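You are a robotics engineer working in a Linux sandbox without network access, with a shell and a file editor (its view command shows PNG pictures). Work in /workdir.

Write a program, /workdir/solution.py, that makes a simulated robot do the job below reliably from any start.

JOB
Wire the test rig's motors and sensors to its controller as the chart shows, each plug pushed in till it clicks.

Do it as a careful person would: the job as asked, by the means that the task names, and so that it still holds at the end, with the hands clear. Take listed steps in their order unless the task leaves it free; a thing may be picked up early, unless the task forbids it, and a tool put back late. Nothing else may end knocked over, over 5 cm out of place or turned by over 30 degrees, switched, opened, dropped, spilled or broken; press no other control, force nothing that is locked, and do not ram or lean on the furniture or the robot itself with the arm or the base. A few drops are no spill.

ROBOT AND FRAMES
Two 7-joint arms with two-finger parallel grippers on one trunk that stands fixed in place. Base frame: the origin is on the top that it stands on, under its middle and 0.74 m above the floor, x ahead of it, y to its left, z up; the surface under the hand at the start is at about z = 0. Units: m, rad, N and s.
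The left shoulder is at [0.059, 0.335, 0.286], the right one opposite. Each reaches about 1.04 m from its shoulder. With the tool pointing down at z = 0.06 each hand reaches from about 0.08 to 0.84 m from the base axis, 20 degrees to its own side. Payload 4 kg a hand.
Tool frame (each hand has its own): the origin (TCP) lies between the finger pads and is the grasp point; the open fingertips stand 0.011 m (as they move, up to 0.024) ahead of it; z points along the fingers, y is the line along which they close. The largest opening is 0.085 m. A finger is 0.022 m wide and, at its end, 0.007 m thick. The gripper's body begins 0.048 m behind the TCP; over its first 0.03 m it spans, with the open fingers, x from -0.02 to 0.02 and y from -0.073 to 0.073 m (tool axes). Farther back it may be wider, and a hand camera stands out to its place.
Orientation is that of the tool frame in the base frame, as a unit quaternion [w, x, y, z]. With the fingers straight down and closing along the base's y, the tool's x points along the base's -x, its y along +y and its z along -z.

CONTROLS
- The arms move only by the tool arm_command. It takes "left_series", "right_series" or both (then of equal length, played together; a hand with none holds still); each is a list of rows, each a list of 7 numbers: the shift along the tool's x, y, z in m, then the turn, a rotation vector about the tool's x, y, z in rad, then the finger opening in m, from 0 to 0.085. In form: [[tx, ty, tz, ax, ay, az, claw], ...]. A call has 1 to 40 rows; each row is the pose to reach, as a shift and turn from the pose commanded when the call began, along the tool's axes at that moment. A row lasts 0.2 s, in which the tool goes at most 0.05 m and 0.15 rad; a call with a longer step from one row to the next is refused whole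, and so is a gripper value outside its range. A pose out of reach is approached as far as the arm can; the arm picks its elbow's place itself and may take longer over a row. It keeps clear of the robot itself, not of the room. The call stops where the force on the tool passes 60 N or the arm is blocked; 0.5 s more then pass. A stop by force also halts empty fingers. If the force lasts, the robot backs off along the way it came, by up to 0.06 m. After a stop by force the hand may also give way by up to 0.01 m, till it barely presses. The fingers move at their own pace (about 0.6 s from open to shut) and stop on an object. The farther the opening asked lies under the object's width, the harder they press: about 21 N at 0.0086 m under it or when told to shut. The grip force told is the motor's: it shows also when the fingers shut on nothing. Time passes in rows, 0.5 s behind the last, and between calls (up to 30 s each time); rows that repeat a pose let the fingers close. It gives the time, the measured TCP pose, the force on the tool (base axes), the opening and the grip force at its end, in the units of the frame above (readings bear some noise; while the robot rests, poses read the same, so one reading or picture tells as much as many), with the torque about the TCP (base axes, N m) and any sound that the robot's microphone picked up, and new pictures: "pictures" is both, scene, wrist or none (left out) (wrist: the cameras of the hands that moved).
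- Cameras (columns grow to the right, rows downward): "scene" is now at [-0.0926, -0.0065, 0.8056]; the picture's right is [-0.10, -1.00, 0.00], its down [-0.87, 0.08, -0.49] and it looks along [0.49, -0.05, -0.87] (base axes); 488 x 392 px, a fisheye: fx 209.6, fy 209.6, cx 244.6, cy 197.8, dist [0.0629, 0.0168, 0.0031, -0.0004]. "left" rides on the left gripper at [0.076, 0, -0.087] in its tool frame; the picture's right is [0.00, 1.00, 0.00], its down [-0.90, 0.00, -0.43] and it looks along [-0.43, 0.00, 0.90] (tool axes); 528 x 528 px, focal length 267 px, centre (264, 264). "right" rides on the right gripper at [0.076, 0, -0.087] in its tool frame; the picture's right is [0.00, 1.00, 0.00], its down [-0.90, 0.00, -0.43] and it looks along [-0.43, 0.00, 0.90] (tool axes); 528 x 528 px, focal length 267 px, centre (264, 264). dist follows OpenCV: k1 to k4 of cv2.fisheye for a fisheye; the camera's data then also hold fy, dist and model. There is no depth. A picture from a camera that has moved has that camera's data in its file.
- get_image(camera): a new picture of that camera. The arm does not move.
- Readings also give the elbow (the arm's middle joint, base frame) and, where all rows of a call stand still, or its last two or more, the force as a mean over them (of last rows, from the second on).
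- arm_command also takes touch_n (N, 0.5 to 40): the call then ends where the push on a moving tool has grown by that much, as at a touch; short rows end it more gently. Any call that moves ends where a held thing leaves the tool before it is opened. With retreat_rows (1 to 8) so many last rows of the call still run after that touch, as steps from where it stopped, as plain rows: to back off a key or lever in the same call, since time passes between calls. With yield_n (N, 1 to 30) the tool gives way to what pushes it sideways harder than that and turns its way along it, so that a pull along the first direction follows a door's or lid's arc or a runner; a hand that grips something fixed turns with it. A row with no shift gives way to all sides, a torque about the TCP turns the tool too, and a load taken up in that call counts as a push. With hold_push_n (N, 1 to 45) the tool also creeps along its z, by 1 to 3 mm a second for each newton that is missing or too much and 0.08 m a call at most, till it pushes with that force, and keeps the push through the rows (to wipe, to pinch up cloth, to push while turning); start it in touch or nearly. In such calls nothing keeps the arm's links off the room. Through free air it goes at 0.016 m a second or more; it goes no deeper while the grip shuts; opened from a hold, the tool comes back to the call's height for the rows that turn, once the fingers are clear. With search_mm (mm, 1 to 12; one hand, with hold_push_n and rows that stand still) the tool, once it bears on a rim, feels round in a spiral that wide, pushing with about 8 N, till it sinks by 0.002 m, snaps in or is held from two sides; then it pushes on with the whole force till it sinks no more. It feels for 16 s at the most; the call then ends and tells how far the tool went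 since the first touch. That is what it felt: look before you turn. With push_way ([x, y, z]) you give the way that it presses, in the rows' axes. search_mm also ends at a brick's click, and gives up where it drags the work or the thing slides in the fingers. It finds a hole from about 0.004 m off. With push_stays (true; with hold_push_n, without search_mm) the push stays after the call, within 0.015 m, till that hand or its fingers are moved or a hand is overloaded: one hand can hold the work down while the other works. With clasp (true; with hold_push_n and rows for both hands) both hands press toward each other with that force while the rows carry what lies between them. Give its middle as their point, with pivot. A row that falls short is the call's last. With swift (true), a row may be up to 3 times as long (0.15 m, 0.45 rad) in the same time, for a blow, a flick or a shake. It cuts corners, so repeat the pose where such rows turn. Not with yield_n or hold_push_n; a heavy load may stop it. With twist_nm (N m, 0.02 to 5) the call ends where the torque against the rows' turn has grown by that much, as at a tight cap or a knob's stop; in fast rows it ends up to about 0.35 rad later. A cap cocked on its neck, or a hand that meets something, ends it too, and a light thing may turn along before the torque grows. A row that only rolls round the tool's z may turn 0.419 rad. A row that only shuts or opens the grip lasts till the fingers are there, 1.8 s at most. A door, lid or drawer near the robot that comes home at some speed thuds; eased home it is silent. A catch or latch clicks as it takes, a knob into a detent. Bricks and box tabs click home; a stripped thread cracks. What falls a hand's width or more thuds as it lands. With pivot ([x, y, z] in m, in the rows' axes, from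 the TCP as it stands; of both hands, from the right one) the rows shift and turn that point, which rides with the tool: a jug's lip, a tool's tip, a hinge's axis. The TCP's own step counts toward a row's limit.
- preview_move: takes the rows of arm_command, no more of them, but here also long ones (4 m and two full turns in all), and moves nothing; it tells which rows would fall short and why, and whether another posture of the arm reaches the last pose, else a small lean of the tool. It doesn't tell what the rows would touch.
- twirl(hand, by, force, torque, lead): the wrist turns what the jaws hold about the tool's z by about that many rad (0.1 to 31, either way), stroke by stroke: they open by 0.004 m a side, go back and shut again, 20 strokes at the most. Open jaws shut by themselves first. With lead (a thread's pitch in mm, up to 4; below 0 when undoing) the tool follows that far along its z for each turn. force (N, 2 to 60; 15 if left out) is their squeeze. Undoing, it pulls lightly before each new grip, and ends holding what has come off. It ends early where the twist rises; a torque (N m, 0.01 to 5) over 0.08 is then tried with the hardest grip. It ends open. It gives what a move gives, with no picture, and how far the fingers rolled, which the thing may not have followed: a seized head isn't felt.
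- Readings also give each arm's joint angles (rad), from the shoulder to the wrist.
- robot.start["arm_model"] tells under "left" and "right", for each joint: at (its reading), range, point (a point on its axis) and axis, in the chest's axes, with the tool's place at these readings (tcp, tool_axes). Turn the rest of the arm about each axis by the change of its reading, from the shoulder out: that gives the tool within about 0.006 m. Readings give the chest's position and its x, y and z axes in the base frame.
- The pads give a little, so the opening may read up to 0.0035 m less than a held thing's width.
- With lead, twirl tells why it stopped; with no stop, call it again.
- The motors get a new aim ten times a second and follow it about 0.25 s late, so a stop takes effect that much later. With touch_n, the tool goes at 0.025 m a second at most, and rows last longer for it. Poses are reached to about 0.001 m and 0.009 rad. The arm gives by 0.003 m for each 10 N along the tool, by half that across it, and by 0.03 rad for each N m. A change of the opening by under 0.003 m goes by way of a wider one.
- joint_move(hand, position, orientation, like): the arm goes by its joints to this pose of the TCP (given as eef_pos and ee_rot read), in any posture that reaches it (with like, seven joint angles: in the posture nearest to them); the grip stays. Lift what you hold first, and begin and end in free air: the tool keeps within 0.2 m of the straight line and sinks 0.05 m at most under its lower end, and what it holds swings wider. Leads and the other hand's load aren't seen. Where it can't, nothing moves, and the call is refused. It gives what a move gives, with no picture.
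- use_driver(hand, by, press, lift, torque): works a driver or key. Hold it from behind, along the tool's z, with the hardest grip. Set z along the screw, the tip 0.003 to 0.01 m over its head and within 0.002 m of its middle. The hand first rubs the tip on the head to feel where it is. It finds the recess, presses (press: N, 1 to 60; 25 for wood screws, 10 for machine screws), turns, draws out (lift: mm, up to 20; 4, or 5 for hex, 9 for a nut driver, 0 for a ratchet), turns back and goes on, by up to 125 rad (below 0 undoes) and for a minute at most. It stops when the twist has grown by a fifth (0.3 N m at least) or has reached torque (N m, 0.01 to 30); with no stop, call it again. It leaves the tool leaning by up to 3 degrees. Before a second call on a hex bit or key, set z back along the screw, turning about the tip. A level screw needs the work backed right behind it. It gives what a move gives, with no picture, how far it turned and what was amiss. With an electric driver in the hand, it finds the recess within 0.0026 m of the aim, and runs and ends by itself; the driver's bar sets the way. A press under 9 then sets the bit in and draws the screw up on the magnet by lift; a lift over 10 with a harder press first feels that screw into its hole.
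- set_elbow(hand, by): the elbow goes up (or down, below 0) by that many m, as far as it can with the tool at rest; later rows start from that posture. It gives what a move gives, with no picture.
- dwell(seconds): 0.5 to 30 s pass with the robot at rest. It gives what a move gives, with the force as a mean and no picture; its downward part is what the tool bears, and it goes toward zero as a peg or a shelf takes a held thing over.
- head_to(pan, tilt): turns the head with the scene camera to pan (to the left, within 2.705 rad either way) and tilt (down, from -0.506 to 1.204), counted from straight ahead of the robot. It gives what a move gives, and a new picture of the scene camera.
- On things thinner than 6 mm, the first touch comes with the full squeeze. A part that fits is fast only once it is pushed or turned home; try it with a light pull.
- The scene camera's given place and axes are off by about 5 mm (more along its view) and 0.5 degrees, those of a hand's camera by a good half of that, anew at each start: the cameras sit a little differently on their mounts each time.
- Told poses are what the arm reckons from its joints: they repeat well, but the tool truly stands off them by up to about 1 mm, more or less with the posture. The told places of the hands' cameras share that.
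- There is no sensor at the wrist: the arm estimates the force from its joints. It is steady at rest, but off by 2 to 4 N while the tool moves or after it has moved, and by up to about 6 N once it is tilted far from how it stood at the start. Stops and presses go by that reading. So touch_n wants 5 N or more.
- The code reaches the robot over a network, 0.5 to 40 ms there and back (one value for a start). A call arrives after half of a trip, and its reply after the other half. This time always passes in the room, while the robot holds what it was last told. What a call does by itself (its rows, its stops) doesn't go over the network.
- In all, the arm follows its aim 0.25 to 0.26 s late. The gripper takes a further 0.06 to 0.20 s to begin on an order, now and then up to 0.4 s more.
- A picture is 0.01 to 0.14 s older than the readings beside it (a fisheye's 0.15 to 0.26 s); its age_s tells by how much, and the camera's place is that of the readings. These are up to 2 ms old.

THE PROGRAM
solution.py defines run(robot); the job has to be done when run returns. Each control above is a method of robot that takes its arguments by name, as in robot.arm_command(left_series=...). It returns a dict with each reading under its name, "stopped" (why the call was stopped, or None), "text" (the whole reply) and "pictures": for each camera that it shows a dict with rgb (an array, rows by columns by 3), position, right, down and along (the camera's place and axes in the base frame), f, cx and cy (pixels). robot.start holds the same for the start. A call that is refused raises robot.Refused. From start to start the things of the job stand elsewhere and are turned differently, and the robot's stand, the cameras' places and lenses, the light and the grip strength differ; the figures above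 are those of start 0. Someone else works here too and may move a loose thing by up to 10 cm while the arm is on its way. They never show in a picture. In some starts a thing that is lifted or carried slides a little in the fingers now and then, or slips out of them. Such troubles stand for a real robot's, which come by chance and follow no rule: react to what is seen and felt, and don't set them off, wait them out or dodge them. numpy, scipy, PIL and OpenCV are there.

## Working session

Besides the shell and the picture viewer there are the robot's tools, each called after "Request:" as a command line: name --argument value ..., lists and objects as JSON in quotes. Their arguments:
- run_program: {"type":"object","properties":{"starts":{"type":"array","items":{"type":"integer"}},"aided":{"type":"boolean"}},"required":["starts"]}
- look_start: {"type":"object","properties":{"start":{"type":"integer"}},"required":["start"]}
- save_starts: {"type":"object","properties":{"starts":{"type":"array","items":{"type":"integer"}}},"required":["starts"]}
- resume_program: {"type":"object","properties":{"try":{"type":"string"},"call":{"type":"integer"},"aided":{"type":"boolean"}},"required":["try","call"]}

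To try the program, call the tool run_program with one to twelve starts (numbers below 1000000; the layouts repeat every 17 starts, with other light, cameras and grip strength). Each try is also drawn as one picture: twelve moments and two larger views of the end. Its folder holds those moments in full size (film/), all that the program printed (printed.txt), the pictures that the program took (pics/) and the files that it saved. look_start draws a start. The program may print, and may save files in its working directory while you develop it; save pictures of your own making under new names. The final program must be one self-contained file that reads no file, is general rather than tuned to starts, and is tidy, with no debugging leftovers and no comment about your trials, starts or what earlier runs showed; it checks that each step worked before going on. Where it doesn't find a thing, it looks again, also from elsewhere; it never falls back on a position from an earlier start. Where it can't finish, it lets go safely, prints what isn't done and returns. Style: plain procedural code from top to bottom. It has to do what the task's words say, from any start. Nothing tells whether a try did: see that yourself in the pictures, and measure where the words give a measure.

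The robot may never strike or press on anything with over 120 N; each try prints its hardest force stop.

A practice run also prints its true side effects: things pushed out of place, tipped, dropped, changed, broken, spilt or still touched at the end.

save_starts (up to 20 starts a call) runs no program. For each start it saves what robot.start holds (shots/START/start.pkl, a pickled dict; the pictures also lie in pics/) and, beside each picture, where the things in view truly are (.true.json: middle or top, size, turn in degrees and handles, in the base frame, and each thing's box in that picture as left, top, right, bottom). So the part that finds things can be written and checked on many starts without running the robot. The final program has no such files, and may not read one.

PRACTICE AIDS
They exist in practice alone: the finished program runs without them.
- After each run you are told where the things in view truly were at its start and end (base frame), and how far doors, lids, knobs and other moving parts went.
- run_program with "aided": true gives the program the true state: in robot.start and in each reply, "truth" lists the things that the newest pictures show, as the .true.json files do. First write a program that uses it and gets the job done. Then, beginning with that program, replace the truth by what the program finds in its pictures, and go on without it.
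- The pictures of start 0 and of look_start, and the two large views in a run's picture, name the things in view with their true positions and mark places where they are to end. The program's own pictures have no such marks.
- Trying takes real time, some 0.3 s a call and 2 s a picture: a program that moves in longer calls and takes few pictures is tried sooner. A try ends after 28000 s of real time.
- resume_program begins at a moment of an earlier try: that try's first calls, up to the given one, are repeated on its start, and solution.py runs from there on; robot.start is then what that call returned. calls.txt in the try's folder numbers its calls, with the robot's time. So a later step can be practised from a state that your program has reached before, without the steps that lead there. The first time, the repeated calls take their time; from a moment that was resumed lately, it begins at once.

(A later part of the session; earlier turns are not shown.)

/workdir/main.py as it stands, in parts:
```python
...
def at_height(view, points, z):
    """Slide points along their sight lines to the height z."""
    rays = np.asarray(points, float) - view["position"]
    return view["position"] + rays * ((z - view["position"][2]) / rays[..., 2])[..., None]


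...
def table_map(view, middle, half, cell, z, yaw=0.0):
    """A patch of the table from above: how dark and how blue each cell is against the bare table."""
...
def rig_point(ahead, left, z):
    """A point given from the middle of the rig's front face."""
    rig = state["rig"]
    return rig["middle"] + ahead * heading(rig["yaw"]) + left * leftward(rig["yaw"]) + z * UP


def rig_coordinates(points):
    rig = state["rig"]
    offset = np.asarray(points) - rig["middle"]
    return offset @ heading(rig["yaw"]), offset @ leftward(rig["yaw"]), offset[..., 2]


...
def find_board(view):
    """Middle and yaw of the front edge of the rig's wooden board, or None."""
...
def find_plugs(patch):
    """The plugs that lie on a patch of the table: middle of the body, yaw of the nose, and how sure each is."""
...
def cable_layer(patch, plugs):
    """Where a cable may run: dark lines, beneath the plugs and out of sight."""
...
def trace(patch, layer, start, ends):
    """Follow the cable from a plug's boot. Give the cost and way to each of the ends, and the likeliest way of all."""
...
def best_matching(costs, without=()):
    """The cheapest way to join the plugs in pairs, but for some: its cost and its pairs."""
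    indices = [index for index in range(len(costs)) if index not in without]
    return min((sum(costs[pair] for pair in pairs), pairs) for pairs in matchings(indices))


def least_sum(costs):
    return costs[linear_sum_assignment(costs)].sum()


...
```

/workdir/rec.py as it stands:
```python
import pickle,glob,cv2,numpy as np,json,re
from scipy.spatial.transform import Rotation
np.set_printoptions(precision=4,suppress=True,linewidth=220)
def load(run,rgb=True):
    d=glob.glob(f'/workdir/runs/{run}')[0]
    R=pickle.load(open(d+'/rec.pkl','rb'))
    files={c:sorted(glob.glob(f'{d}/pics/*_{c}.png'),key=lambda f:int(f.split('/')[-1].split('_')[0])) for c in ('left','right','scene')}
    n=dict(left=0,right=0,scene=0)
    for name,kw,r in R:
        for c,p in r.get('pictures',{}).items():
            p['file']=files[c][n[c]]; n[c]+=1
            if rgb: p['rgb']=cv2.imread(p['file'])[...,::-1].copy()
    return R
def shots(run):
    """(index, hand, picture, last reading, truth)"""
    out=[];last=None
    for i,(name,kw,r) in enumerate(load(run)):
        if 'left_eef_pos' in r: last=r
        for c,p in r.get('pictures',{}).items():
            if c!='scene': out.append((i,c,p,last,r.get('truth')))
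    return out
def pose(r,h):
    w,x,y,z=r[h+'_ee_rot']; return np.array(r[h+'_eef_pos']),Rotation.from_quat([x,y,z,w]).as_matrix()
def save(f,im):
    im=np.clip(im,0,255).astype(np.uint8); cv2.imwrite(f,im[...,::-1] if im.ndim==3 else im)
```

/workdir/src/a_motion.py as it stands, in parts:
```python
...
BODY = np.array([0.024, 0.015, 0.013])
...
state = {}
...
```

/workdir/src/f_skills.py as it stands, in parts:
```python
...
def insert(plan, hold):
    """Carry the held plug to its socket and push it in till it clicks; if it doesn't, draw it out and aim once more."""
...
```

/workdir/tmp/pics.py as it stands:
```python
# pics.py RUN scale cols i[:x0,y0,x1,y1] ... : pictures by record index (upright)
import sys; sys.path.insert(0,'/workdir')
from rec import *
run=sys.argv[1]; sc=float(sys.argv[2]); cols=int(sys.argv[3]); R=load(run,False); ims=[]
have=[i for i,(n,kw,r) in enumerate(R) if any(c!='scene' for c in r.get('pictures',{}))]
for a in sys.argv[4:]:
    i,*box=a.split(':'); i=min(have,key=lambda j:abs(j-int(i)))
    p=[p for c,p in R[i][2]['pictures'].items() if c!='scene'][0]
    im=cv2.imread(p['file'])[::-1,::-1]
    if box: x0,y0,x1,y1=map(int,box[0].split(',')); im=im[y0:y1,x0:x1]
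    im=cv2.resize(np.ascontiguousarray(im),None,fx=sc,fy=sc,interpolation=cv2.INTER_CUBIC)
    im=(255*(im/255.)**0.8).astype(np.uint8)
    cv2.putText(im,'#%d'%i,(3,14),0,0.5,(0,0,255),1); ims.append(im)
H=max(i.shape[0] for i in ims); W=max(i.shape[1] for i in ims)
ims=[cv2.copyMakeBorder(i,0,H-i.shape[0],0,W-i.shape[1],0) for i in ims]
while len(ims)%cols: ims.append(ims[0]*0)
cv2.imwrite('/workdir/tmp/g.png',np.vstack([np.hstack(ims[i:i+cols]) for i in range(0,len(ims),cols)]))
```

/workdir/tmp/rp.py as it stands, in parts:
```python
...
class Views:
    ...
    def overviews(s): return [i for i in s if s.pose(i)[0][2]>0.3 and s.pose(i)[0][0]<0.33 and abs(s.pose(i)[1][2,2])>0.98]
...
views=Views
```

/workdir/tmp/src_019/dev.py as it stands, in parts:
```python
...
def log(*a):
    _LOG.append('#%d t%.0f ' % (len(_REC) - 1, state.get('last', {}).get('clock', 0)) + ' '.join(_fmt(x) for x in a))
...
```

```bash
cd /workdir; cat > tmp/who.py <<'E'
# who.py RUN: for each PLAN, the true lead of the chosen plug and where that lead's other end is
import sys; sys.path.insert(0,'/workdir')
from rec import *
run=sys.argv[1]; R=load(run,False); log=open(f'/workdir/runs/{run}/log.txt').read().split('\n'); tot=''
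for l in log:
    if ' totals ' in l: tot+=l.split('totals')[1]
    m=re.match(r'#(\d+) t\d+ PLAN (\w+) \w+ \{at:\[(.*?)\].* socket (\S+) cost \S+ (\w+)',l)
    if not m: continue
    i=int(m.group(1)); at=np.array(m.group(3).split(),float)
    T=[r['truth'] for n,kw,r in R[:i+1] if n=='get_image' and r.get('truth')][-1]; leads=[]
    for t in T:
        if t['name']=='black lead': leads.append([])
        if t['name']=='lead plug': leads[-1].append(np.array(t['centre']))
    d,k,j=min((np.linalg.norm(p-at),k,j) for k,L in enumerate(leads) for j,p in enumerate(L))
    print(i,m.group(2),m.group(4),m.group(5),'lead',k,'d %.0f'%(d*1000),'other end',[p.tolist() for n,p in enumerate(leads[k]) if n!=j],tot); tot=''
E
python tmp/who.py 019_start37; python tmp/pics.py 019_start37 1 3 210 245 314 356 370 396
```

```text
30 insert -0.2016 True lead 4 d 4 other end [[0.344, 0.228, 0.007]] 
58 shift -0.0675 True lead 4 d 1 other end [[0.366, -0.186, 0.036]]  [25.0695 25.0695] 0.6730 -0.0000
72 insert -0.0675 True lead 4 d 2 other end [[0.366, -0.186, 0.036]]  [27.9549 27.9549] 0.9880 0.0000
93 shift 0.1836 True lead 3 d 2 other end [[0.274, -0.104, 0.007]] 
110 insert 0.1836 True lead 3 d 2 other end [[0.271, -0.084, 0.007]] 
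135 insert 0.0648 True lead 3 d 4 other end [[0.362, 0.198, 0.035]]  [ 8.2282 18.3725] 1.6182 -0.0000
155 insert 0.0648 True lead 3 d 4 other end [[0.362, 0.199, 0.036]]  [ 6.7706 13.3107] 7.0304 0.0000
161 shift 0.0648 True lead 3 d 4 other end [[0.362, 0.199, 0.036]]  [ 5.5697 13.1043] 7.1061 0.0000
175 insert 0.0648 True lead 3 d 4 other end [[0.362, 0.199, 0.036]]  [ 4.4442 10.7959] 5.7794 0.0000
212 shift 0.0648 False lead 3 d 5 other end [[0.348, 0.217, 0.036]]  [1.6302 7.2609] 10.6241 0.0000
246 shift 0.0648 False lead 1 d 35 other end [[0.243, 0.324, 0.007]]  [0.     9.4105] 12.0000 0.0000 [3.9292 4.8787] 2.6796 0.0000
291 insert -0.2016 True lead 4 d 3 other end [[0.317, -0.032, 0.036]]  [1.4969 2.9028] 3.5536 0.0000 [4.0649 5.5761] 2.6385 0.0000
315 shift 0.0648 False lead 4 d 95 other end [[0.3, -0.164, 0.036]]  [0.1493 0.3293] 3.0756 2.8428
330 shift 0.0648 False lead 2 d 4 other end [[0.277, 0.281, 0.007]]  [0.1483 1.2364] 2.1949 2.8428
342 shift 0.0648 False lead 4 d 101 other end [[0.299, -0.165, 0.036]]  [0.3147 1.3411] 2.0813 2.8428
357 shift 0.0648 False lead 2 d 3 other end [[0.276, 0.311, 0.007]]  [2.2949 3.6053] 1.0449 2.8428
371 shift 0.0648 False lead 2 d 4 other end [[0.279, 0.312, 0.007]]  [2.2942 3.681 ] 1.3992 2.8428
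397 shift 0.0648 False lead 2 d 3 other end [[0.292, 0.313, 0.007]]  [2.2904 2.3749] 1.3235 2.8428
411 insert 0.0648 True lead 2 d 2 other end [[0.294, 0.303, 0.007]]  [1.8292 3.8248] 1.5562 2.8428
435 insert -0.1361 True lead 1 d 3 other end [[0.243, 0.324, 0.007]] 
458 shift -0.0345 False lead 1 d 1 other end [[0.309, -0.1, 0.036]]  [ 0.9769 18.0297] 0.8163 1.4692
474 shift -0.0345 False lead 2 d 2 other end [[0.334, 0.1, 0.036]]  [0.6051 8.5967] 1.7335 -0.0000
488 insert -0.0345 True lead 1 d 2 other end [[0.309, -0.1, 0.036]]  [4.0693 7.8788] 0.7860 1.4692
514 insert -0.2660 True lead 0 d 3 other end [[0.2, 0.251, 0.007]] 
539 insert -0.0015 True lead 0 d 2 other end [[0.292, -0.228, 0.036]]  [17.8613 19.5017] 0.4983 0.0000
563 insert 0.2640 True lead 2 d 1 other end [[0.334, 0.099, 0.036]] 
588 insert 0.0314 True lead 3 d 5 other end [[0.351, 0.218, 0.036]]  [] 12.0000 0.0000
```

View /workdir/tmp/g.png

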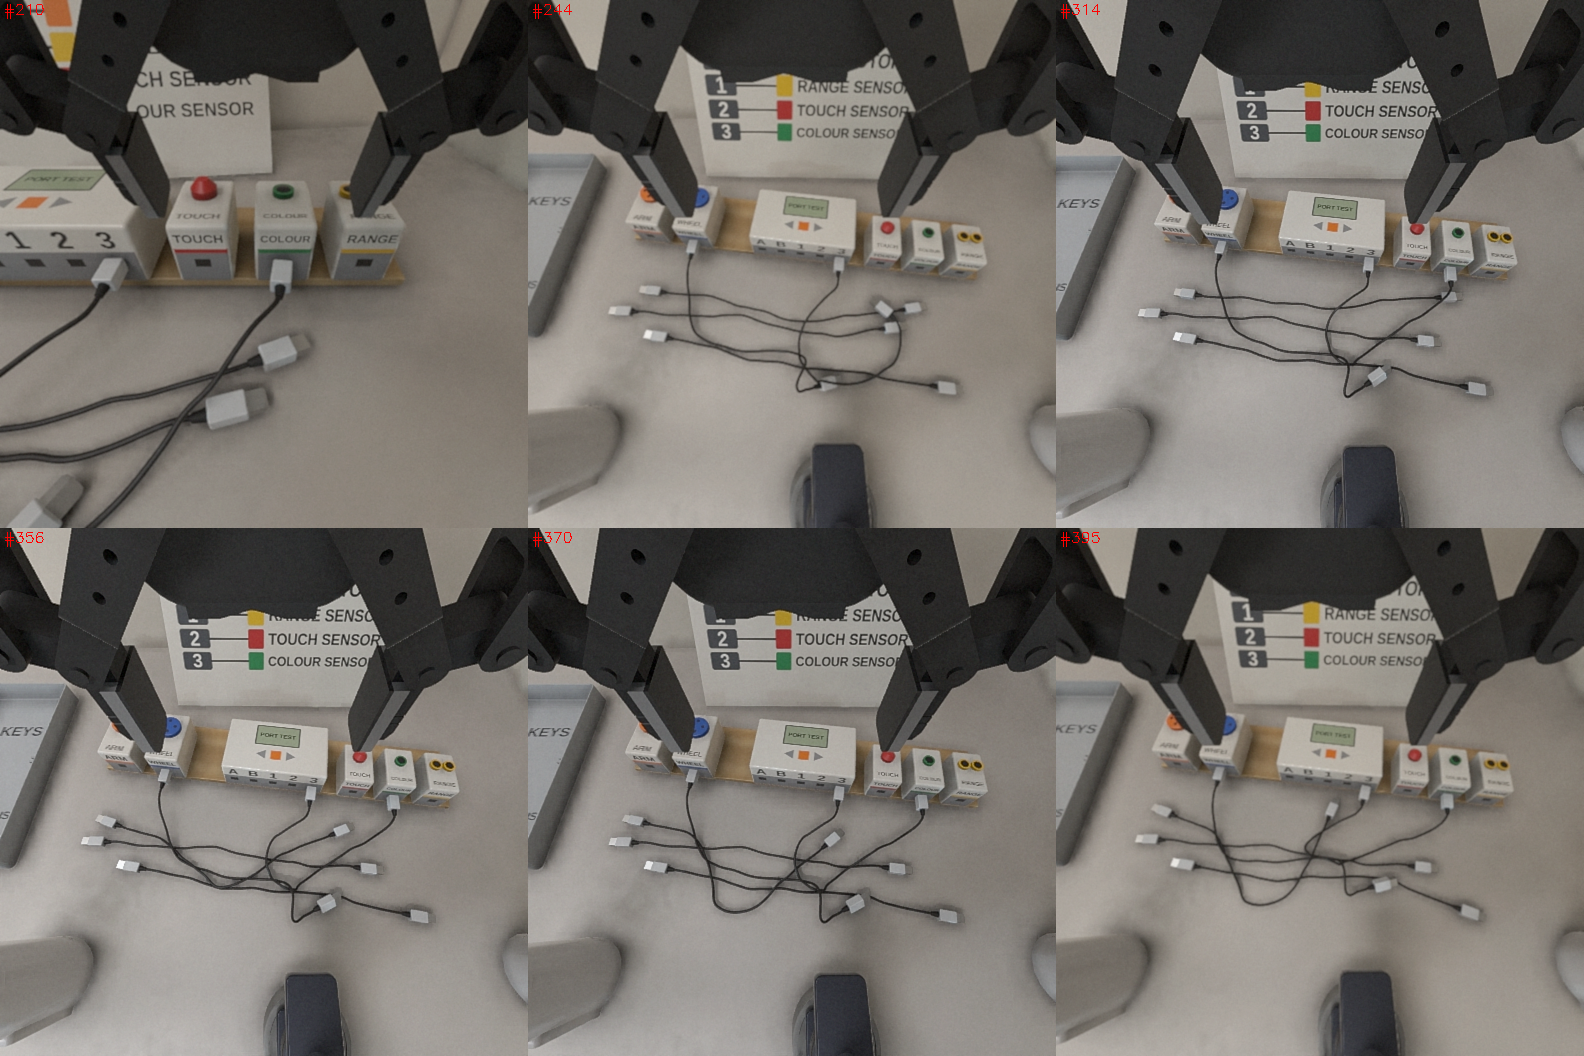

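```bash
cd /workdir; python tmp/verify.py 015 016 | grep -v OK; cd tmp; cat > idcache.py <<'E'
from rp import *
import glob,os,pickle
LEFTS=np.array([.265,.185,.066,.033,0,-.033,-.066,-.135,-.2,-.265]); MATE={0:3,1:2,4:9,5:7,6:8}; MATE.update({v:k for k,v in list(MATE.items())})
def truth_of(T):
    leads=[]
    for t in T:
        if t['name']=='black lead': leads.append([])
        if t['name']=='lead plug' and leads: leads[-1].append(np.array(t['centre']))
    return leads,[t for t in T if t['name']=='test rig']
def do(run):
    V=views(run); ov=V.overviews(); log=open(f'/workdir/runs/{run}/log.txt').read().split('\n'); out=[]; prev=0; plans=[]
    for n,l in enumerate(log):
        m=re.match(r'#(\d+) t\d+ PLAN (\w+) \w+ \{at:\[(.*?)\].* socket (\S+) cost \S+ (\w+) (.*)',l)
        if m:
            sp=re.match(r'\{at:\[(.*?)\] yaw:(\S+)\}',m.group(6))
            plans.append(dict(i=int(m.group(1)),action=m.group(2),at=np.array(m.group(3).split(),float),cable='by:cable' in l,socket=int(np.abs(LEFTS-float(m.group(4))).argmin()),certain=m.group(5)=='True',spot=np.array(sp.group(1).split(),float) if sp else None,text=''))
        elif plans: plans[-1]['text']+=l+'\n'
    for p in plans:
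        cand=[i for i in ov if prev<i<=p['i']][-4:]; prev=p['i']; best=None
        for i in cand[::-1]:
            view=V[i]; leads,rig=truth_of(view['truth'])
            if not rig: continue
            b=S.find_board(view)
            if b is None: continue
            S.state['rig']=b
            patch=S.table_map(view,S.rig_point(-0.14,0,0),(0.23,0.52),0.0015,S.BODY[2]/2)
            seated={int(np.abs(LEFTS-S.rig_coordinates(q)[1]).argmin()):(k,q) for k,L in enumerate(leads) for q in L if q[2]>0.03 and S.rig_coordinates(q)[0]>-0.02}
            plugs=[q for q in S.find_plugs(patch) if all(np.linalg.norm(S.at_height(view,q['at'],S.SOCKET_Z)-at)>0.014 for _,at in seated.values())]
            loose=10-len(seated)
            if best is None or len(plugs[:loose])>len(best[3]): best=(i,patch,seated,plugs[:loose],leads,loose,b)
            if len(plugs)>=loose: break
        if best is None: continue
        i,patch,seated,plugs,leads,loose,S.state['rig']=best
        layer=S.cable_layer(patch,plugs)
        costs=np.array([[c for c,_ in S.trace(patch,layer,q,plugs)[0]] for q in plugs])
        anchors={s:(k,np.array([c for c,_ in S.trace(patch,layer,{'at':q,'yaw':S.state['rig']['yaw']},plugs)[0]])) for s,(k,q) in seated.items() if MATE[s] not in seated}
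        ids=[min([(np.linalg.norm(q['at']-x),k) for k,L in enumerate(leads) for x in L]) for q in plugs]
        out.append(dict(p,view=i,plugs=plugs,costs=costs,anchors=anchors,seated=list(seated),ids=[k if d<0.015 else -1 for d,k in ids],missing=len(plugs)<loose))
    return out
os.makedirs('idc',exist_ok=True)
for d in sorted(glob.glob('/workdir/runs/0*_start*')):
    run=os.path.basename(d)
    if run[:3] not in sys.argv[1:] or os.path.exists(f'idc/{run}.pkl'): continue
    pickle.dump(do(run),open(f'idc/{run}.pkl','wb')); print(run,flush=True)
E
export OMP_NUM_THREADS=1 OPENBLAS_NUM_THREADS=1; (nohup python idcache.py 019 015 > idc1.log 2>&1 &); (nohup python idcache.py 020 016 > idc2.log 2>&1 &); sleep 500; cat idc1.log idc2.log
```

```text
015_start10 BAD [['1', 'RNG'], ['B'], ['3', 'COL'], ['2', 'TCH'], ['WHL', 'A']] depth -70.9 res -0.7..1.0
015_start15 BAD [['1', 'RNG'], ['B'], ['2', 'TCH'], ['3', 'COL'], ['WHL', 'A']] depth -70.2 res -1.6..0.4
015_start4 BAD [['B'], ['1', 'RNG'], ['2', 'TCH'], ['3', 'COL'], ['WHL', 'A']] depth -70.6 res -0.9..0.9
016_start18 BAD [['loose', 'loose'], ['loose', 'loose'], ['loose', 'TCH'], ['3', 'COL'], ['WHL', 'A']] depth -148.1 res -118.7..82.1
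016_start20 BAD [['loose', 'loose'], ['loose', 'loose'], ['WHL', 'loose'], ['2', 'TCH'], ['3', 'COL']] depth -146.3 res -172.4..83.8
016_start30 BAD [['loose', 'loose'], ['loose', 'loose'], ['loose', 'TCH'], ['WHL', 'loose'], ['3', 'COL']] depth -135.4 res -116.5..104.7
015_start0
015_start10
015_start11
015_start12
015_start14
015_start15
015_start2
016_start18
016_start20
016_start21
016_start22
016_start23
```

```bash
cd /workdir/tmp; cat > hooks.py <<'E'
import sys,glob,os,re; sys.path.insert(0,'/workdir')
from rec import *
LEFTS=np.array([.265,.185,.066,.033,0,-.033,-.066,-.135,-.2,-.265]); NAME='ARM WHL A B 1 2 3 TCH COL RNG'.split(); MATE={0:3,1:2,4:9,5:7,6:8}; MATE.update({v:k for k,v in list(MATE.items())})
rows=[]
for d in sorted(glob.glob('/workdir/runs/0*_start*')):
    run=os.path.basename(d)
    if run[:3] not in sys.argv[1:]: continue
    R=load(run,False); rig=[t for n,kw,r in R for t in r.get('truth') or [] if t['name']=='test rig'][0]; yaw=np.radians(rig['yaw']+90)
    filled=set()
    for blk in re.split(r'\n(?=#\d+ t\d+ PLAN)',open(d+'/log.txt').read())[1:]:
        m=re.match(r'#(\d+) t\d+ PLAN (\w+) \w+ \{at:\[(.*?)\].* socket (\S+) cost',blk)
        s=int(np.abs(LEFTS-float(m.group(4))).argmin()); v=np.array(m.group(3).split(),float)-rig['centre']
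        a=v[0]*np.cos(yaw)+v[1]*np.sin(yaw)+0.06; l=-v[0]*np.sin(yaw)+v[1]*np.cos(yaw)
        if m.group(2)=='insert' and MATE[s] in filled and ('END' in blk):
            loops=[NAME[k] for k in (0,1,7,8,9) if k in filled and MATE[k] in filled]
            res=('ok' if 'END True' in blk else 'FAIL')+(' stop' if 'carry stopped' in blk else '')+(' pop' if 'heard: pop' in blk else '')+(' lost' if 'left the tool' in blk else '')
            rows.append((NAME[s],round(l,3),round(a,3),','.join(loops),res,run[1:3]+'_'+run[9:]))
        if 'END True' in blk: filled.add(s)
for s in NAME:
    rr=sorted(r for r in rows if r[0]==s)
    if rr: print(s,len(rr),' '.join('%.2f/%.2f%s'%(r[1],r[2],'' if r[4]=='ok' else '[%s %s %s]'%(r[3],r[4],r[5])) for r in rr))
E
python hooks.py 015 016 019 020; cat idc1.log idc2.log | wc -l
```

```text
ARM 1 0.22/-0.17
A 49 -0.20/-0.13 -0.19/-0.12 -0.19/-0.12 -0.19/-0.08[COL FAIL stop lost 20_67] -0.19/-0.12 -0.19/-0.12 -0.19/-0.05 -0.19/-0.09 -0.18/-0.12 -0.18/-0.09 -0.18/-0.10 -0.18/-0.12[TCH,COL FAIL stop 16_20] -0.18/-0.10 -0.18/-0.05 -0.18/-0.04 -0.18/-0.11 -0.18/-0.05 -0.18/-0.06 -0.18/-0.05 -0.18/-0.09 -0.18/-0.05 -0.17/-0.10 -0.17/-0.06 -0.17/-0.10 -0.17/-0.10 -0.17/-0.07 -0.17/-0.09 -0.17/-0.07 -0.17/-0.08 -0.17/-0.06 -0.17/-0.17[TCH,COL FAIL 16_20] -0.17/-0.09 -0.15/-0.03 -0.14/-0.07 -0.14/-0.10 -0.14/-0.13 -0.13/-0.16[TCH,COL FAIL stop 16_30] -0.13/-0.12 -0.13/-0.12[COL ok pop 20_54] -0.12/-0.08 -0.12/-0.13 -0.12/-0.09 -0.12/-0.02 -0.12/-0.03 -0.12/-0.11 -0.11/-0.12[COL FAIL stop 19_37] 0.05/-0.09 0.05/-0.07[TCH,COL FAIL stop 16_30] 0.07/-0.07
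B 43 -0.13/-0.13[WHL,TCH,COL,RNG FAIL stop lost 19_38] -0.12/-0.14[WHL,TCH,COL,RNG FAIL lost 19_42] -0.11/-0.17 -0.11/-0.18 -0.11/-0.16 -0.11/-0.11 -0.11/-0.17 -0.11/-0.12 -0.10/-0.13 -0.10/-0.15 -0.10/-0.20 -0.10/-0.20 -0.10/-0.15 -0.10/-0.10 -0.10/-0.09 -0.10/-0.16 -0.09/-0.19 -0.09/-0.20 -0.09/-0.21 -0.09/-0.18 -0.08/-0.20 -0.08/-0.20 -0.08/-0.20 -0.08/-0.23 -0.08/-0.21 -0.08/-0.22 -0.08/-0.21 -0.08/-0.22 -0.07/-0.22 -0.07/-0.22 -0.07/-0.22 -0.07/-0.22 -0.07/-0.23 -0.07/-0.23 -0.07/-0.23 -0.07/-0.23 -0.07/-0.23 -0.07/-0.19 -0.07/-0.22 -0.04/-0.28 -0.04/-0.27 0.02/-0.21 0.03/-0.12
1 42 0.06/-0.20 0.07/-0.25 0.07/-0.24 0.07/-0.21 0.07/-0.19 0.07/-0.20 0.07/-0.17 0.08/-0.22 0.08/-0.21 0.08/-0.14 0.08/-0.21 0.08/-0.20 0.08/-0.21 0.08/-0.21 0.08/-0.20 0.08/-0.19 0.09/-0.21 0.09/-0.18 0.09/-0.20 0.09/-0.20 0.09/-0.13 0.09/-0.19 0.09/-0.18 0.09/-0.20 0.09/-0.19 0.09/-0.17 0.09/-0.17 0.09/-0.18 0.09/-0.17 0.09/-0.19 0.09/-0.18 0.09/-0.18 0.09/-0.18 0.09/-0.18 0.09/-0.17 0.09/-0.16 0.10/-0.17 0.10/-0.18 0.11/-0.14 0.11/-0.15 0.13/-0.14 0.14/-0.20
2 46 -0.03/-0.10 0.06/-0.18 0.08/-0.09 0.09/-0.09 0.10/-0.09 0.10/-0.14 0.10/-0.12 0.11/-0.12 0.11/-0.04 0.11/-0.10 0.12/-0.17 0.12/-0.09[WHL,COL FAIL stop lost 16_21] 0.13/-0.17 0.13/-0.12 0.14/-0.09 0.14/-0.08 0.14/-0.14 0.15/-0.10 0.15/-0.10 0.16/-0.08[WHL,COL FAIL stop lost 16_21] 0.17/-0.29 0.17/-0.10 0.17/-0.10 0.17/-0.10 0.18/-0.13 0.18/-0.12 0.19/-0.11 0.21/-0.15 0.21/-0.15 0.21/-0.12 0.21/-0.12 0.21/-0.11 0.22/-0.12 0.22/-0.14 0.22/-0.12 0.23/-0.08 0.23/-0.10 0.23/-0.08 0.23/-0.05 0.23/-0.12 0.23/-0.11 0.23/-0.08 0.24/-0.12 0.24/-0.16 0.24/-0.12 0.25/-0.07
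3 45 -0.07/-0.10 -0.04/-0.07 0.02/-0.05 0.05/-0.07 0.07/-0.07 0.07/-0.07 0.08/-0.07 0.11/-0.10 0.11/-0.03 0.12/-0.03 0.12/-0.06 0.13/-0.06 0.14/-0.07 0.14/-0.03 0.15/-0.03 0.15/-0.03 0.15/-0.08 0.16/-0.07 0.16/-0.07 0.16/-0.05 0.16/-0.05 0.16/-0.08 0.16/-0.04 0.16/-0.07 0.17/-0.10 0.17/-0.05 0.17/-0.07 0.17/-0.07 0.17/-0.07 0.17/-0.08 0.17/-0.09 0.17/-0.10 0.17/-0.05 0.17/-0.08 0.17/-0.07 0.17/-0.10 0.17/-0.08 0.17/-0.05 0.18/-0.08 0.18/-0.08 0.18/-0.07 0.18/-0.09 0.18/-0.08 0.19/-0.08 0.19/-0.08
COL 2 -0.18/-0.03 -0.16/-0.14
14
```

```bash
cd /workdir/tmp; cat > ideval.py <<'E'
import sys,glob,pickle,os; sys.path.insert(0,'/workdir')
import numpy as np, solution as S
MATE={0:3,1:2,4:9,5:7,6:8}; MATE.update({v:k for k,v in list(MATE.items())})
D={os.path.basename(f)[:-4]:pickle.load(open(f,'rb')) for f in sorted(glob.glob('idc/*.pkl'))}
def sim(w=0.5,cap=12,th=3,start_cap=8,keep=12,wa=1.0,verbose=False,scale=0.01,mv=2):
    def recall(known, plugs):
        moves, odds = np.zeros((max(len(known), len(plugs)), len(plugs))), np.zeros(max(len(known), len(plugs)))
        for j, (before, odds[j]) in enumerate(known):
            moves[j] = [mv * np.log1p(np.sum((plug["at"] - before["at"]) ** 2) / scale ** 2) for plug in plugs]
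        return np.array([min(odds[j] + moves[j, k] + S.least_sum(np.delete(np.delete(moves, j, 0), k, 1)) for j in range(len(odds))) for k in range(len(plugs))]) - S.least_sum(moves)
    res=[]
    for run,scenes in D.items():
        known={}
        for sc in scenes:
            plugs=[dict(p) for p in sc['plugs']]
            if not plugs: continue
            c=np.minimum(sc['costs'],cap); c=(c+c.T)/2
            near=int(np.argmin([np.linalg.norm(p['at']-sc['at']) for p in plugs]))
            if 'bm' not in sc: sc['bm']={}
            def bm(wo):
                key=(cap,tuple(wo))
                if key not in sc['bm']: sc['bm'][key]=S.best_matching(c,wo)[0]
                return sc['bm'][key]
            if not sc['anchors']:
                if not sc['cable'] and len(plugs)>1:
                    odds=np.array([np.inf if j==near else c[near,j]+bm([near,j]) for j in range(len(plugs))])-bm([])
                    known[sc['socket']]=[(plugs[j],min(odds[j],start_cap)) for j in range(len(plugs)) if j!=near]
            for s,(lead,tr) in sc['anchors'].items():
                tr=np.minimum(tr,cap); rec=recall(known.get(s,[]),plugs)
                odds=np.array([wa*tr[k]+w*bm([k]) for k in range(len(plugs))])+rec; k=odds.argmin(); odds=odds-odds.min()
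                if tr[k]>=cap and sc['missing'] and rec[k]>2.5: continue
                certain=np.sum(odds<th)==1 and tr[k]+rec[k]<cap+2.5 and (tr[k]<cap or not sc['missing'])
                if (certain or not sc['missing']) and MATE[s]==sc['socket']: known[s]=list(zip(plugs,np.minimum(odds if certain else rec-rec.min(),keep)))
                right=sc['ids'][k]==lead; margin=np.sort(odds)[1] if len(odds)>1 else 99
                res.append((right,certain,margin))
                if verbose and (not right or not certain):
                    t=[j for j in range(len(plugs)) if sc['ids'][j]==lead]
                    print(run,sc['i'],'right' if right else 'WRONG','certain' if certain else '-','m %.1f tr %.1f bm %.1f rec %.1f'%(margin,tr[k],bm([k]),rec[k]),'missing' if sc['missing'] else '',[('true: tr %.1f bm %.1f rec %.1f'%(tr[j],bm([j]),rec[j])) for j in t if j!=k])
                if MATE[s]==sc['socket'] and 'END True' in sc['text']: known[s]=[]
            if sc['action']=='shift' and sc['spot'] is not None and 'carry stopped' not in sc['text'] and 'tips' in sc['text'] and not sc['cable']: plugs[near]['at']=sc['spot']
    r=np.array(res); R,C=r[:,0]>0,r[:,1]>0
    return 'n %d certain-right %d unsure-right %d unsure-wrong %d certain-wrong %d'%(len(r),(R&C).sum(),(R&~C).sum(),(~R&~C).sum(),(~R&C).sum())
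if __name__=='__main__':
    for kw in eval(sys.argv[1]): print(kw,sim(**kw),flush=True)
E
sleep 570; cat idc1.log idc2.log | wc -l
```

```text
30
```

```bash
cd /workdir/tmp; sleep 575; cat idc1.log idc2.log | wc -l
```

```text
46
```

```bash
cd /workdir/tmp; time python ideval.py "[dict(verbose=True),dict(w=0.75),dict(w=1.0,verbose=True),dict(w=1.0,wa=1.0,cap=8),dict(w=0.7,wa=0.7),dict(w=1,th=4),dict(w=1,mv=3),dict(w=1,start_cap=12,keep=16)]"
```

```text
015_start4 58 right - m 3.0 tr 0.8 bm 2.7 rec 0.0  []
015_start4 75 WRONG - m 0.1 tr 1.0 bm 2.2 rec 0.0  ['true: tr 0.9 bm 2.3 rec 0.2']
015_start4 80 WRONG - m 0.0 tr 1.0 bm 1.9 rec 0.0  ['true: tr 0.8 bm 2.0 rec 0.2']
015_start4 94 WRONG - m 0.0 tr 0.9 bm 2.2 rec 0.0  ['true: tr 0.8 bm 2.1 rec 0.2']
015_start4 109 WRONG - m 0.1 tr 1.0 bm 2.0 rec 0.0  ['true: tr 0.9 bm 2.1 rec 0.2']
016_start18 185 WRONG certain m 10.0 tr 2.0 bm 1.0 rec 0.0  []
016_start18 197 WRONG certain m 9.9 tr 2.1 bm 1.0 rec 0.0  []
016_start18 209 WRONG certain m 10.0 tr 2.0 bm 1.0 rec 0.0  []
016_start18 223 WRONG certain m 9.9 tr 2.1 bm 0.8 rec 0.0  []
016_start18 240 WRONG certain m 10.1 tr 1.9 bm 0.9 rec 0.0  []
016_start18 255 WRONG certain m 9.8 tr 2.2 bm 0.9 rec 0.0  []
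016_start18 269 WRONG certain m 9.9 tr 2.1 bm 1.0 rec 0.0  []
016_start18 296 WRONG certain m 9.9 tr 2.1 bm 1.1 rec 0.0  []
016_start18 313 WRONG certain m 9.9 tr 2.1 bm 1.0 rec 0.0  []
016_start18 327 WRONG certain m 9.9 tr 2.1 bm 1.0 rec 0.0  []
016_start18 341 WRONG certain m 9.9 tr 2.1 bm 1.0 rec 0.0  []
016_start18 358 WRONG certain m 9.9 tr 1.9 bm 0.9 rec 0.0  []
016_start18 374 WRONG certain m 10.0 tr 2.0 bm 1.1 rec 0.0  []
016_start18 388 WRONG certain m 10.0 tr 2.0 bm 1.1 rec 0.0  []
016_start20 275 WRONG certain m 22.3 tr 1.8 bm 1.0 rec 0.0  []
016_start20 281 WRONG certain m 24.1 tr 1.8 bm 1.0 rec 0.0  []
016_start21 76 right - m 0.1 tr 0.8 bm 2.2 rec 0.1  []
016_start30 322 right - m 2.7 tr 2.1 bm 1.1 rec 0.0  []
016_start30 322 right - m 0.1 tr 2.5 bm 1.1 rec 0.0  []
016_start30 331 right - m 2.5 tr 2.2 bm 1.1 rec 0.0  []
016_start30 331 right - m 0.4 tr 2.7 bm 1.1 rec 0.0  []
016_start30 356 right - m 3.0 tr 2.0 bm 1.2 rec 0.0  []
016_start30 381 right - m 3.0 tr 1.9 bm 1.2 rec 0.0  []
016_start30 407 right - m 2.7 tr 1.5 bm 1.2 rec 0.0  []
016_start30 424 right - m 2.8 tr 1.5 bm 0.9 rec 0.0  []
016_start30 438 WRONG certain m 7.3 tr 2.1 bm 6.2 rec 0.0  ['true: tr 12.0 bm 1.2 rec 0.0']
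016_start30 448 WRONG certain m 7.6 tr 2.0 bm 5.9 rec 0.0  ['true: tr 12.0 bm 1.1 rec 0.0']
016_start30 458 right - m 2.4 tr 1.8 bm 1.3 rec 0.0  []
016_start30 467 right - m 2.4 tr 1.5 bm 1.1 rec 0.0  []
019_start37 212 right - m 1.5 tr 10.3 bm 1.7 rec 0.0  []
019_start37 246 WRONG - m 0.8 tr 2.1 bm 12.9 rec 4.1  ['true: tr 12.0 bm 2.8 rec 0.0']
019_start37 291 WRONG - m 0.6 tr 3.8 bm 13.0 rec 0.0  ['true: tr 10.1 bm 1.6 rec 0.0']
019_start37 315 WRONG - m 1.2 tr 1.9 bm 12.9 rec 3.4  ['true: tr 12.0 bm 1.7 rec 0.0']
019_start37 330 WRONG - m 1.5 tr 1.4 bm 12.2 rec 3.4  ['true: tr 12.0 bm 2.0 rec 0.0']
019_start37 342 WRONG - m 1.4 tr 1.6 bm 12.0 rec 3.4  ['true: tr 12.0 bm 1.9 rec 0.0']
019_start37 357 WRONG - m 0.6 tr 0.9 bm 11.8 rec 3.4  ['true: tr 12.0 bm 2.4 rec -0.0']
019_start37 371 WRONG - m 0.7 tr 1.4 bm 11.1 rec 3.4  ['true: tr 12.0 bm 2.8 rec 0.0']
019_start37 397 WRONG - m 1.0 tr 1.2 bm 12.0 rec 3.4  ['true: tr 9.6 bm 4.3 rec -0.0']
019_start37 411 WRONG - m 0.5 tr 1.5 bm 11.3 rec 3.4  ['true: tr 12.0 bm 3.6 rec 0.0']
019_start37 458 right - m 2.3 tr 0.7 bm 12.9 rec 0.9  []
019_start37 588 WRONG certain m 99.0 tr 12.0 bm 0.0 rec 0.0  []
019_start39 66 right - m 1.4 tr 1.0 bm 1.9 rec 0.0  []
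019_start48 188 WRONG certain m 17.2 tr 12.0 bm 1.0 rec 0.0  []
020_start51 152 right - m 2.3 tr 2.5 bm 1.7 rec 0.0  []
020_start51 161 right - m 2.5 tr 2.5 bm 1.6 rec 0.0  []
020_start51 170 right - m 2.5 tr 2.4 bm 1.8 rec 0.0  []
020_start51 179 right - m 2.6 tr 2.4 bm 1.7 rec 0.0  []
020_start51 192 right - m 2.8 tr 2.4 bm 1.7 rec -0.0  []
020_start51 201 right - m 2.6 tr 2.5 bm 1.7 rec 0.0  []
020_start51 223 right - m 2.6 tr 2.3 bm 1.6 rec -0.0  []
020_start51 238 right - m 1.1 tr 2.3 bm 12.8 rec -0.0  []
020_start51 247 right - m 2.4 tr 2.2 bm 1.6 rec 0.0  []
{'verbose': True} n 437 certain-right 380 unsure-right 24 unsure-wrong 13 certain-wrong 20
{'w': 0.75} n 437 certain-right 393 unsure-right 16 unsure-wrong 8 certain-wrong 20
015_start4 58 right - m 2.9 tr 0.8 bm 2.7 rec 0.0  []
015_start4 75 WRONG - m 0.1 tr 1.0 bm 2.2 rec 0.0  ['true: tr 0.9 bm 2.3 rec 0.2']
015_start4 80 WRONG - m 0.1 tr 1.0 bm 1.9 rec 0.0  ['true: tr 0.8 bm 2.0 rec 0.2']
015_start4 94 right - m 0.0 tr 0.8 bm 2.1 rec 0.2  []
015_start4 109 WRONG - m 0.1 tr 1.0 bm 2.0 rec 0.0  ['true: tr 0.9 bm 2.1 rec 0.2']
016_start18 185 WRONG certain m 10.0 tr 2.0 bm 1.0 rec 0.0  []
016_start18 197 WRONG certain m 9.9 tr 2.1 bm 1.0 rec 0.0  []
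016_start18 209 WRONG certain m 10.0 tr 2.0 bm 1.0 rec 0.0  []
016_start18 223 WRONG certain m 9.9 tr 2.1 bm 0.8 rec 0.0  []
016_start18 240 WRONG certain m 10.1 tr 1.9 bm 0.9 rec 0.0  []
016_start18 255 WRONG certain m 9.8 tr 2.2 bm 0.9 rec 0.0  []
016_start18 269 WRONG certain m 9.9 tr 2.1 bm 1.0 rec 0.0  []
016_start18 296 WRONG certain m 9.9 tr 2.1 bm 1.1 rec 0.0  []
016_start18 313 WRONG certain m 9.9 tr 2.1 bm 1.0 rec 0.0  []
016_start18 327 WRONG certain m 9.9 tr 2.1 bm 1.0 rec 0.0  []
016_start18 341 WRONG certain m 9.9 tr 2.1 bm 1.0 rec 0.0  []
016_start18 358 WRONG certain m 10.1 tr 1.9 bm 0.9 rec 0.0  []
016_start18 374 WRONG certain m 10.0 tr 2.0 bm 1.1 rec 0.0  []
016_start18 388 WRONG certain m 10.0 tr 2.0 bm 1.1 rec 0.0  []
016_start20 275 WRONG certain m 28.0 tr 1.8 bm 1.0 rec 0.0  []
016_start20 281 WRONG certain m 29.9 tr 1.8 bm 1.0 rec 0.0  []
016_start21 76 WRONG - m 0.0 tr 1.0 bm 2.0 rec 0.0  ['true: tr 0.8 bm 2.2 rec 0.1']
016_start30 322 right - m 2.7 tr 2.1 bm 1.1 rec 0.0  []
016_start30 322 right - m 0.1 tr 2.5 bm 1.1 rec 0.0  []
016_start30 331 right - m 0.4 tr 2.7 bm 1.1 rec 0.0  []
016_start30 407 right - m 2.7 tr 1.5 bm 1.2 rec 0.0  []
016_start30 424 right - m 2.8 tr 1.5 bm 0.9 rec 0.0  []
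016_start30 438 WRONG certain m 4.8 tr 2.1 bm 6.2 rec 0.0  ['true: tr 12.0 bm 1.2 rec 0.0']
016_start30 448 WRONG certain m 5.3 tr 2.0 bm 5.9 rec 0.0  ['true: tr 12.0 bm 1.1 rec 0.0']
016_start30 458 right - m 2.4 tr 1.8 bm 1.3 rec 0.0  []
016_start30 467 right - m 2.4 tr 1.5 bm 1.1 rec 0.0  []
019_start37 246 WRONG - m 0.0 tr 12.0 bm 2.8 rec 0.0  ['true: tr 12.0 bm 2.8 rec 0.0']
019_start37 357 right - m 2.8 tr 12.0 bm 2.4 rec -0.0  []
019_start37 371 right - m 2.9 tr 12.0 bm 2.8 rec 0.0  []
019_start37 458 right - m 2.8 tr 0.7 bm 12.9 rec 0.9  []
019_start37 588 WRONG certain m 99.0 tr 12.0 bm 0.0 rec 0.0  []
019_start39 66 right - m 1.4 tr 1.0 bm 1.9 rec 0.0  []
019_start48 188 WRONG certain m 22.9 tr 12.0 bm 1.0 rec 0.0  []
{'w': 1.0, 'verbose': True} n 437 certain-right 399 unsure-right 13 unsure-wrong 5 certain-wrong 20
{'w': 1.0, 'wa': 1.0, 'cap': 8} n 437 certain-right 401 unsure-right 11 unsure-wrong 7 certain-wrong 18
{'w': 0.7, 'wa': 0.7} n 437 certain-right 384 unsure-right 27 unsure-wrong 6 certain-wrong 20
{'w': 1, 'th': 4} n 437 certain-right 382 unsure-right 30 unsure-wrong 5 certain-wrong 20
{'w': 1, 'mv': 3} n 437 certain-right 402 unsure-right 9 unsure-wrong 6 certain-wrong 20
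{'w': 1, 'start_cap': 12, 'keep': 16} n 437 certain-right 399 unsure-right 13 unsure-wrong 5 certain-wrong 20
real	0m5.305s
user	0m5.243s
sys	0m0.119s
```

```bash
cd /workdir/tmp; python ideval.py "[dict(w=1,cap=6),dict(w=1,cap=8,mv=3),dict(w=1,cap=8,mv=2.5,verbose=True)]" | grep -v 016_start18; python who.py 016_start30 | tail -14;  python who.py 015_start4 | head -9
```

```text
{'w': 1, 'cap': 6} n 437 certain-right 401 unsure-right 13 unsure-wrong 5 certain-wrong 18
{'w': 1, 'cap': 8, 'mv': 3} n 437 certain-right 402 unsure-right 9 unsure-wrong 8 certain-wrong 18
015_start4 75 WRONG - m 0.2 tr 1.0 bm 2.2 rec 0.0  ['true: tr 0.9 bm 2.3 rec 0.2']
015_start4 80 WRONG - m 0.1 tr 1.0 bm 1.9 rec 0.0  ['true: tr 0.8 bm 2.0 rec 0.2']
015_start4 94 WRONG - m 0.0 tr 0.9 bm 2.2 rec 0.0  ['true: tr 0.8 bm 2.1 rec 0.2']
015_start4 109 WRONG - m 0.2 tr 1.0 bm 2.0 rec 0.0  ['true: tr 0.9 bm 2.1 rec 0.2']
016_start20 275 WRONG certain m 21.6 tr 1.8 bm 1.0 rec 0.0  []
016_start20 281 WRONG certain m 23.9 tr 1.8 bm 1.0 rec 0.0  []
016_start21 76 WRONG - m 0.1 tr 1.0 bm 2.0 rec 0.0  ['true: tr 0.8 bm 2.2 rec 0.1']
016_start30 322 right - m 2.7 tr 2.1 bm 1.1 rec 0.0  []
016_start30 322 right - m 0.1 tr 2.5 bm 1.1 rec 0.0  []
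016_start30 331 right - m 0.4 tr 2.7 bm 1.1 rec 0.0  []
016_start30 407 right - m 2.7 tr 1.5 bm 1.2 rec 0.0  []
016_start30 424 right - m 2.8 tr 1.5 bm 0.9 rec 0.0  []
016_start30 438 WRONG - m 0.8 tr 2.1 bm 6.2 rec 0.0  ['true: tr 8.0 bm 1.2 rec 0.0']
016_start30 448 WRONG - m 1.3 tr 2.0 bm 5.9 rec 0.0  ['true: tr 8.0 bm 1.1 rec 0.0']
016_start30 458 right - m 2.4 tr 1.8 bm 1.3 rec 0.0  []
016_start30 467 right - m 2.4 tr 1.5 bm 1.1 rec 0.0  []
019_start37 246 WRONG - m 0.0 tr 8.0 bm 2.8 rec 0.0  ['true: tr 8.0 bm 2.8 rec 0.0']
019_start37 291 right - m 1.6 tr 8.0 bm 1.6 rec 0.0  []
019_start37 588 WRONG certain m 99.0 tr 8.0 bm 0.0 rec 0.0  []
019_start39 66 right - m 1.8 tr 1.0 bm 1.9 rec 0.0  []
019_start48 188 WRONG certain m 19.4 tr 8.0 bm 1.0 rec 0.0  []
{'w': 1, 'cap': 8, 'mv': 2.5, 'verbose': True} n 437 certain-right 402 unsure-right 9 unsure-wrong 8 certain-wrong 18
203 insert 0.0650 True lead 3 d 4 other end [[0.357, 0.223, 0.036]]  [13.6335 28.7892] 0.9729 0.0000
220 shift 0.0650 True lead 3 d 5 other end [[0.357, 0.223, 0.036]]  [18.0014 28.7515] 0.9500 0.0000
234 shift 0.0650 True lead 3 d 37 other end [[0.357, 0.223, 0.036]]  [23.242  26.4385] 1.4565 0.0000
304 shift 0.0650 True lead 3 d 43 other end [[0.358, 0.223, 0.036]]  [28.5594 28.5594] 1.1648 0.0000
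322 insert 0.0650 True lead 3 d 6 other end [[0.358, 0.223, 0.036]]  [25.4425 27.3304] 2.3808 0.0000
331 insert 0.0650 True lead 3 d 6 other end [[0.358, 0.223, 0.036]]  [25.4471 27.1741] 2.5045 0.0000
356 insert 0.0650 True lead 3 d 4 other end [[0.358, 0.223, 0.036]]  [26.2076 27.888 ] 1.8011 0.0000
381 insert 0.0650 True lead 3 d 4 other end [[0.358, 0.223, 0.036]]  [26.0512 27.8732] 1.7983 0.0000
407 insert 0.0650 True lead 2 d 4 other end [[0.308, -0.093, 0.036]]  [22.8487 26.0138] 3.7193 0.0000
424 shift 0.0650 True lead 3 d 4 other end [[0.358, 0.223, 0.036]]  [27.4599 28.0236] 1.6867 0.0000
438 shift 0.0650 True lead 2 d 5 other end [[0.308, -0.093, 0.036]]  [22.8814 26.1383] 3.5733 0.0000
448 shift 0.0650 True lead 2 d 4 other end [[0.308, -0.093, 0.036]]  [22.8081 25.8851] 3.8091 0.0000
458 insert 0.0650 True lead 2 d 3 other end [[0.308, -0.093, 0.036]]  [23.221  26.1139] 3.5317 0.0000
467 shift 0.0650 True lead 2 d 4 other end [[0.308, -0.093, 0.036]]  [22.891  26.0468] 3.6662 0.0000
30 insert -0.1961 True lead 3 d 1 other end [[0.237, 0.369, 0.007]] 
58 shift -0.0625 False lead 2 d 87 other end [[0.256, -0.164, 0.007]]  [ 2.8255 12.7195] 0.8734 0.0000
75 shift -0.0625 False lead 1 d 155 other end [[0.189, 0.391, 0.007]]  [ 1.4071 22.5121] 0.9529 0.0000
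80 shift -0.0625 False lead 3 d 87 other end [[0.323, -0.099, 0.036]]  [ 1.433  20.1809] 1.1617 0.0000
94 shift -0.0625 False lead 2 d 80 other end [[0.259, -0.191, 0.007]]  [ 1.2373 22.263 ] 1.2160 0.0000
109 shift -0.0625 False lead 1 d 130 other end [[0.189, 0.383, 0.007]]  [ 1.045  22.5684] 0.9835 -0.0000
124 insert -0.0625 True lead 3 d 4 other end [[0.323, -0.099, 0.036]]  [ 9.5007 13.1171] 1.8877 0.0000
147 shift 0.1887 True lead 2 d 72 other end [[0.268, -0.213, 0.007]] 
163 insert 0.1887 True lead 4 d 5 other end [[0.299, -0.128, 0.007]] 
```

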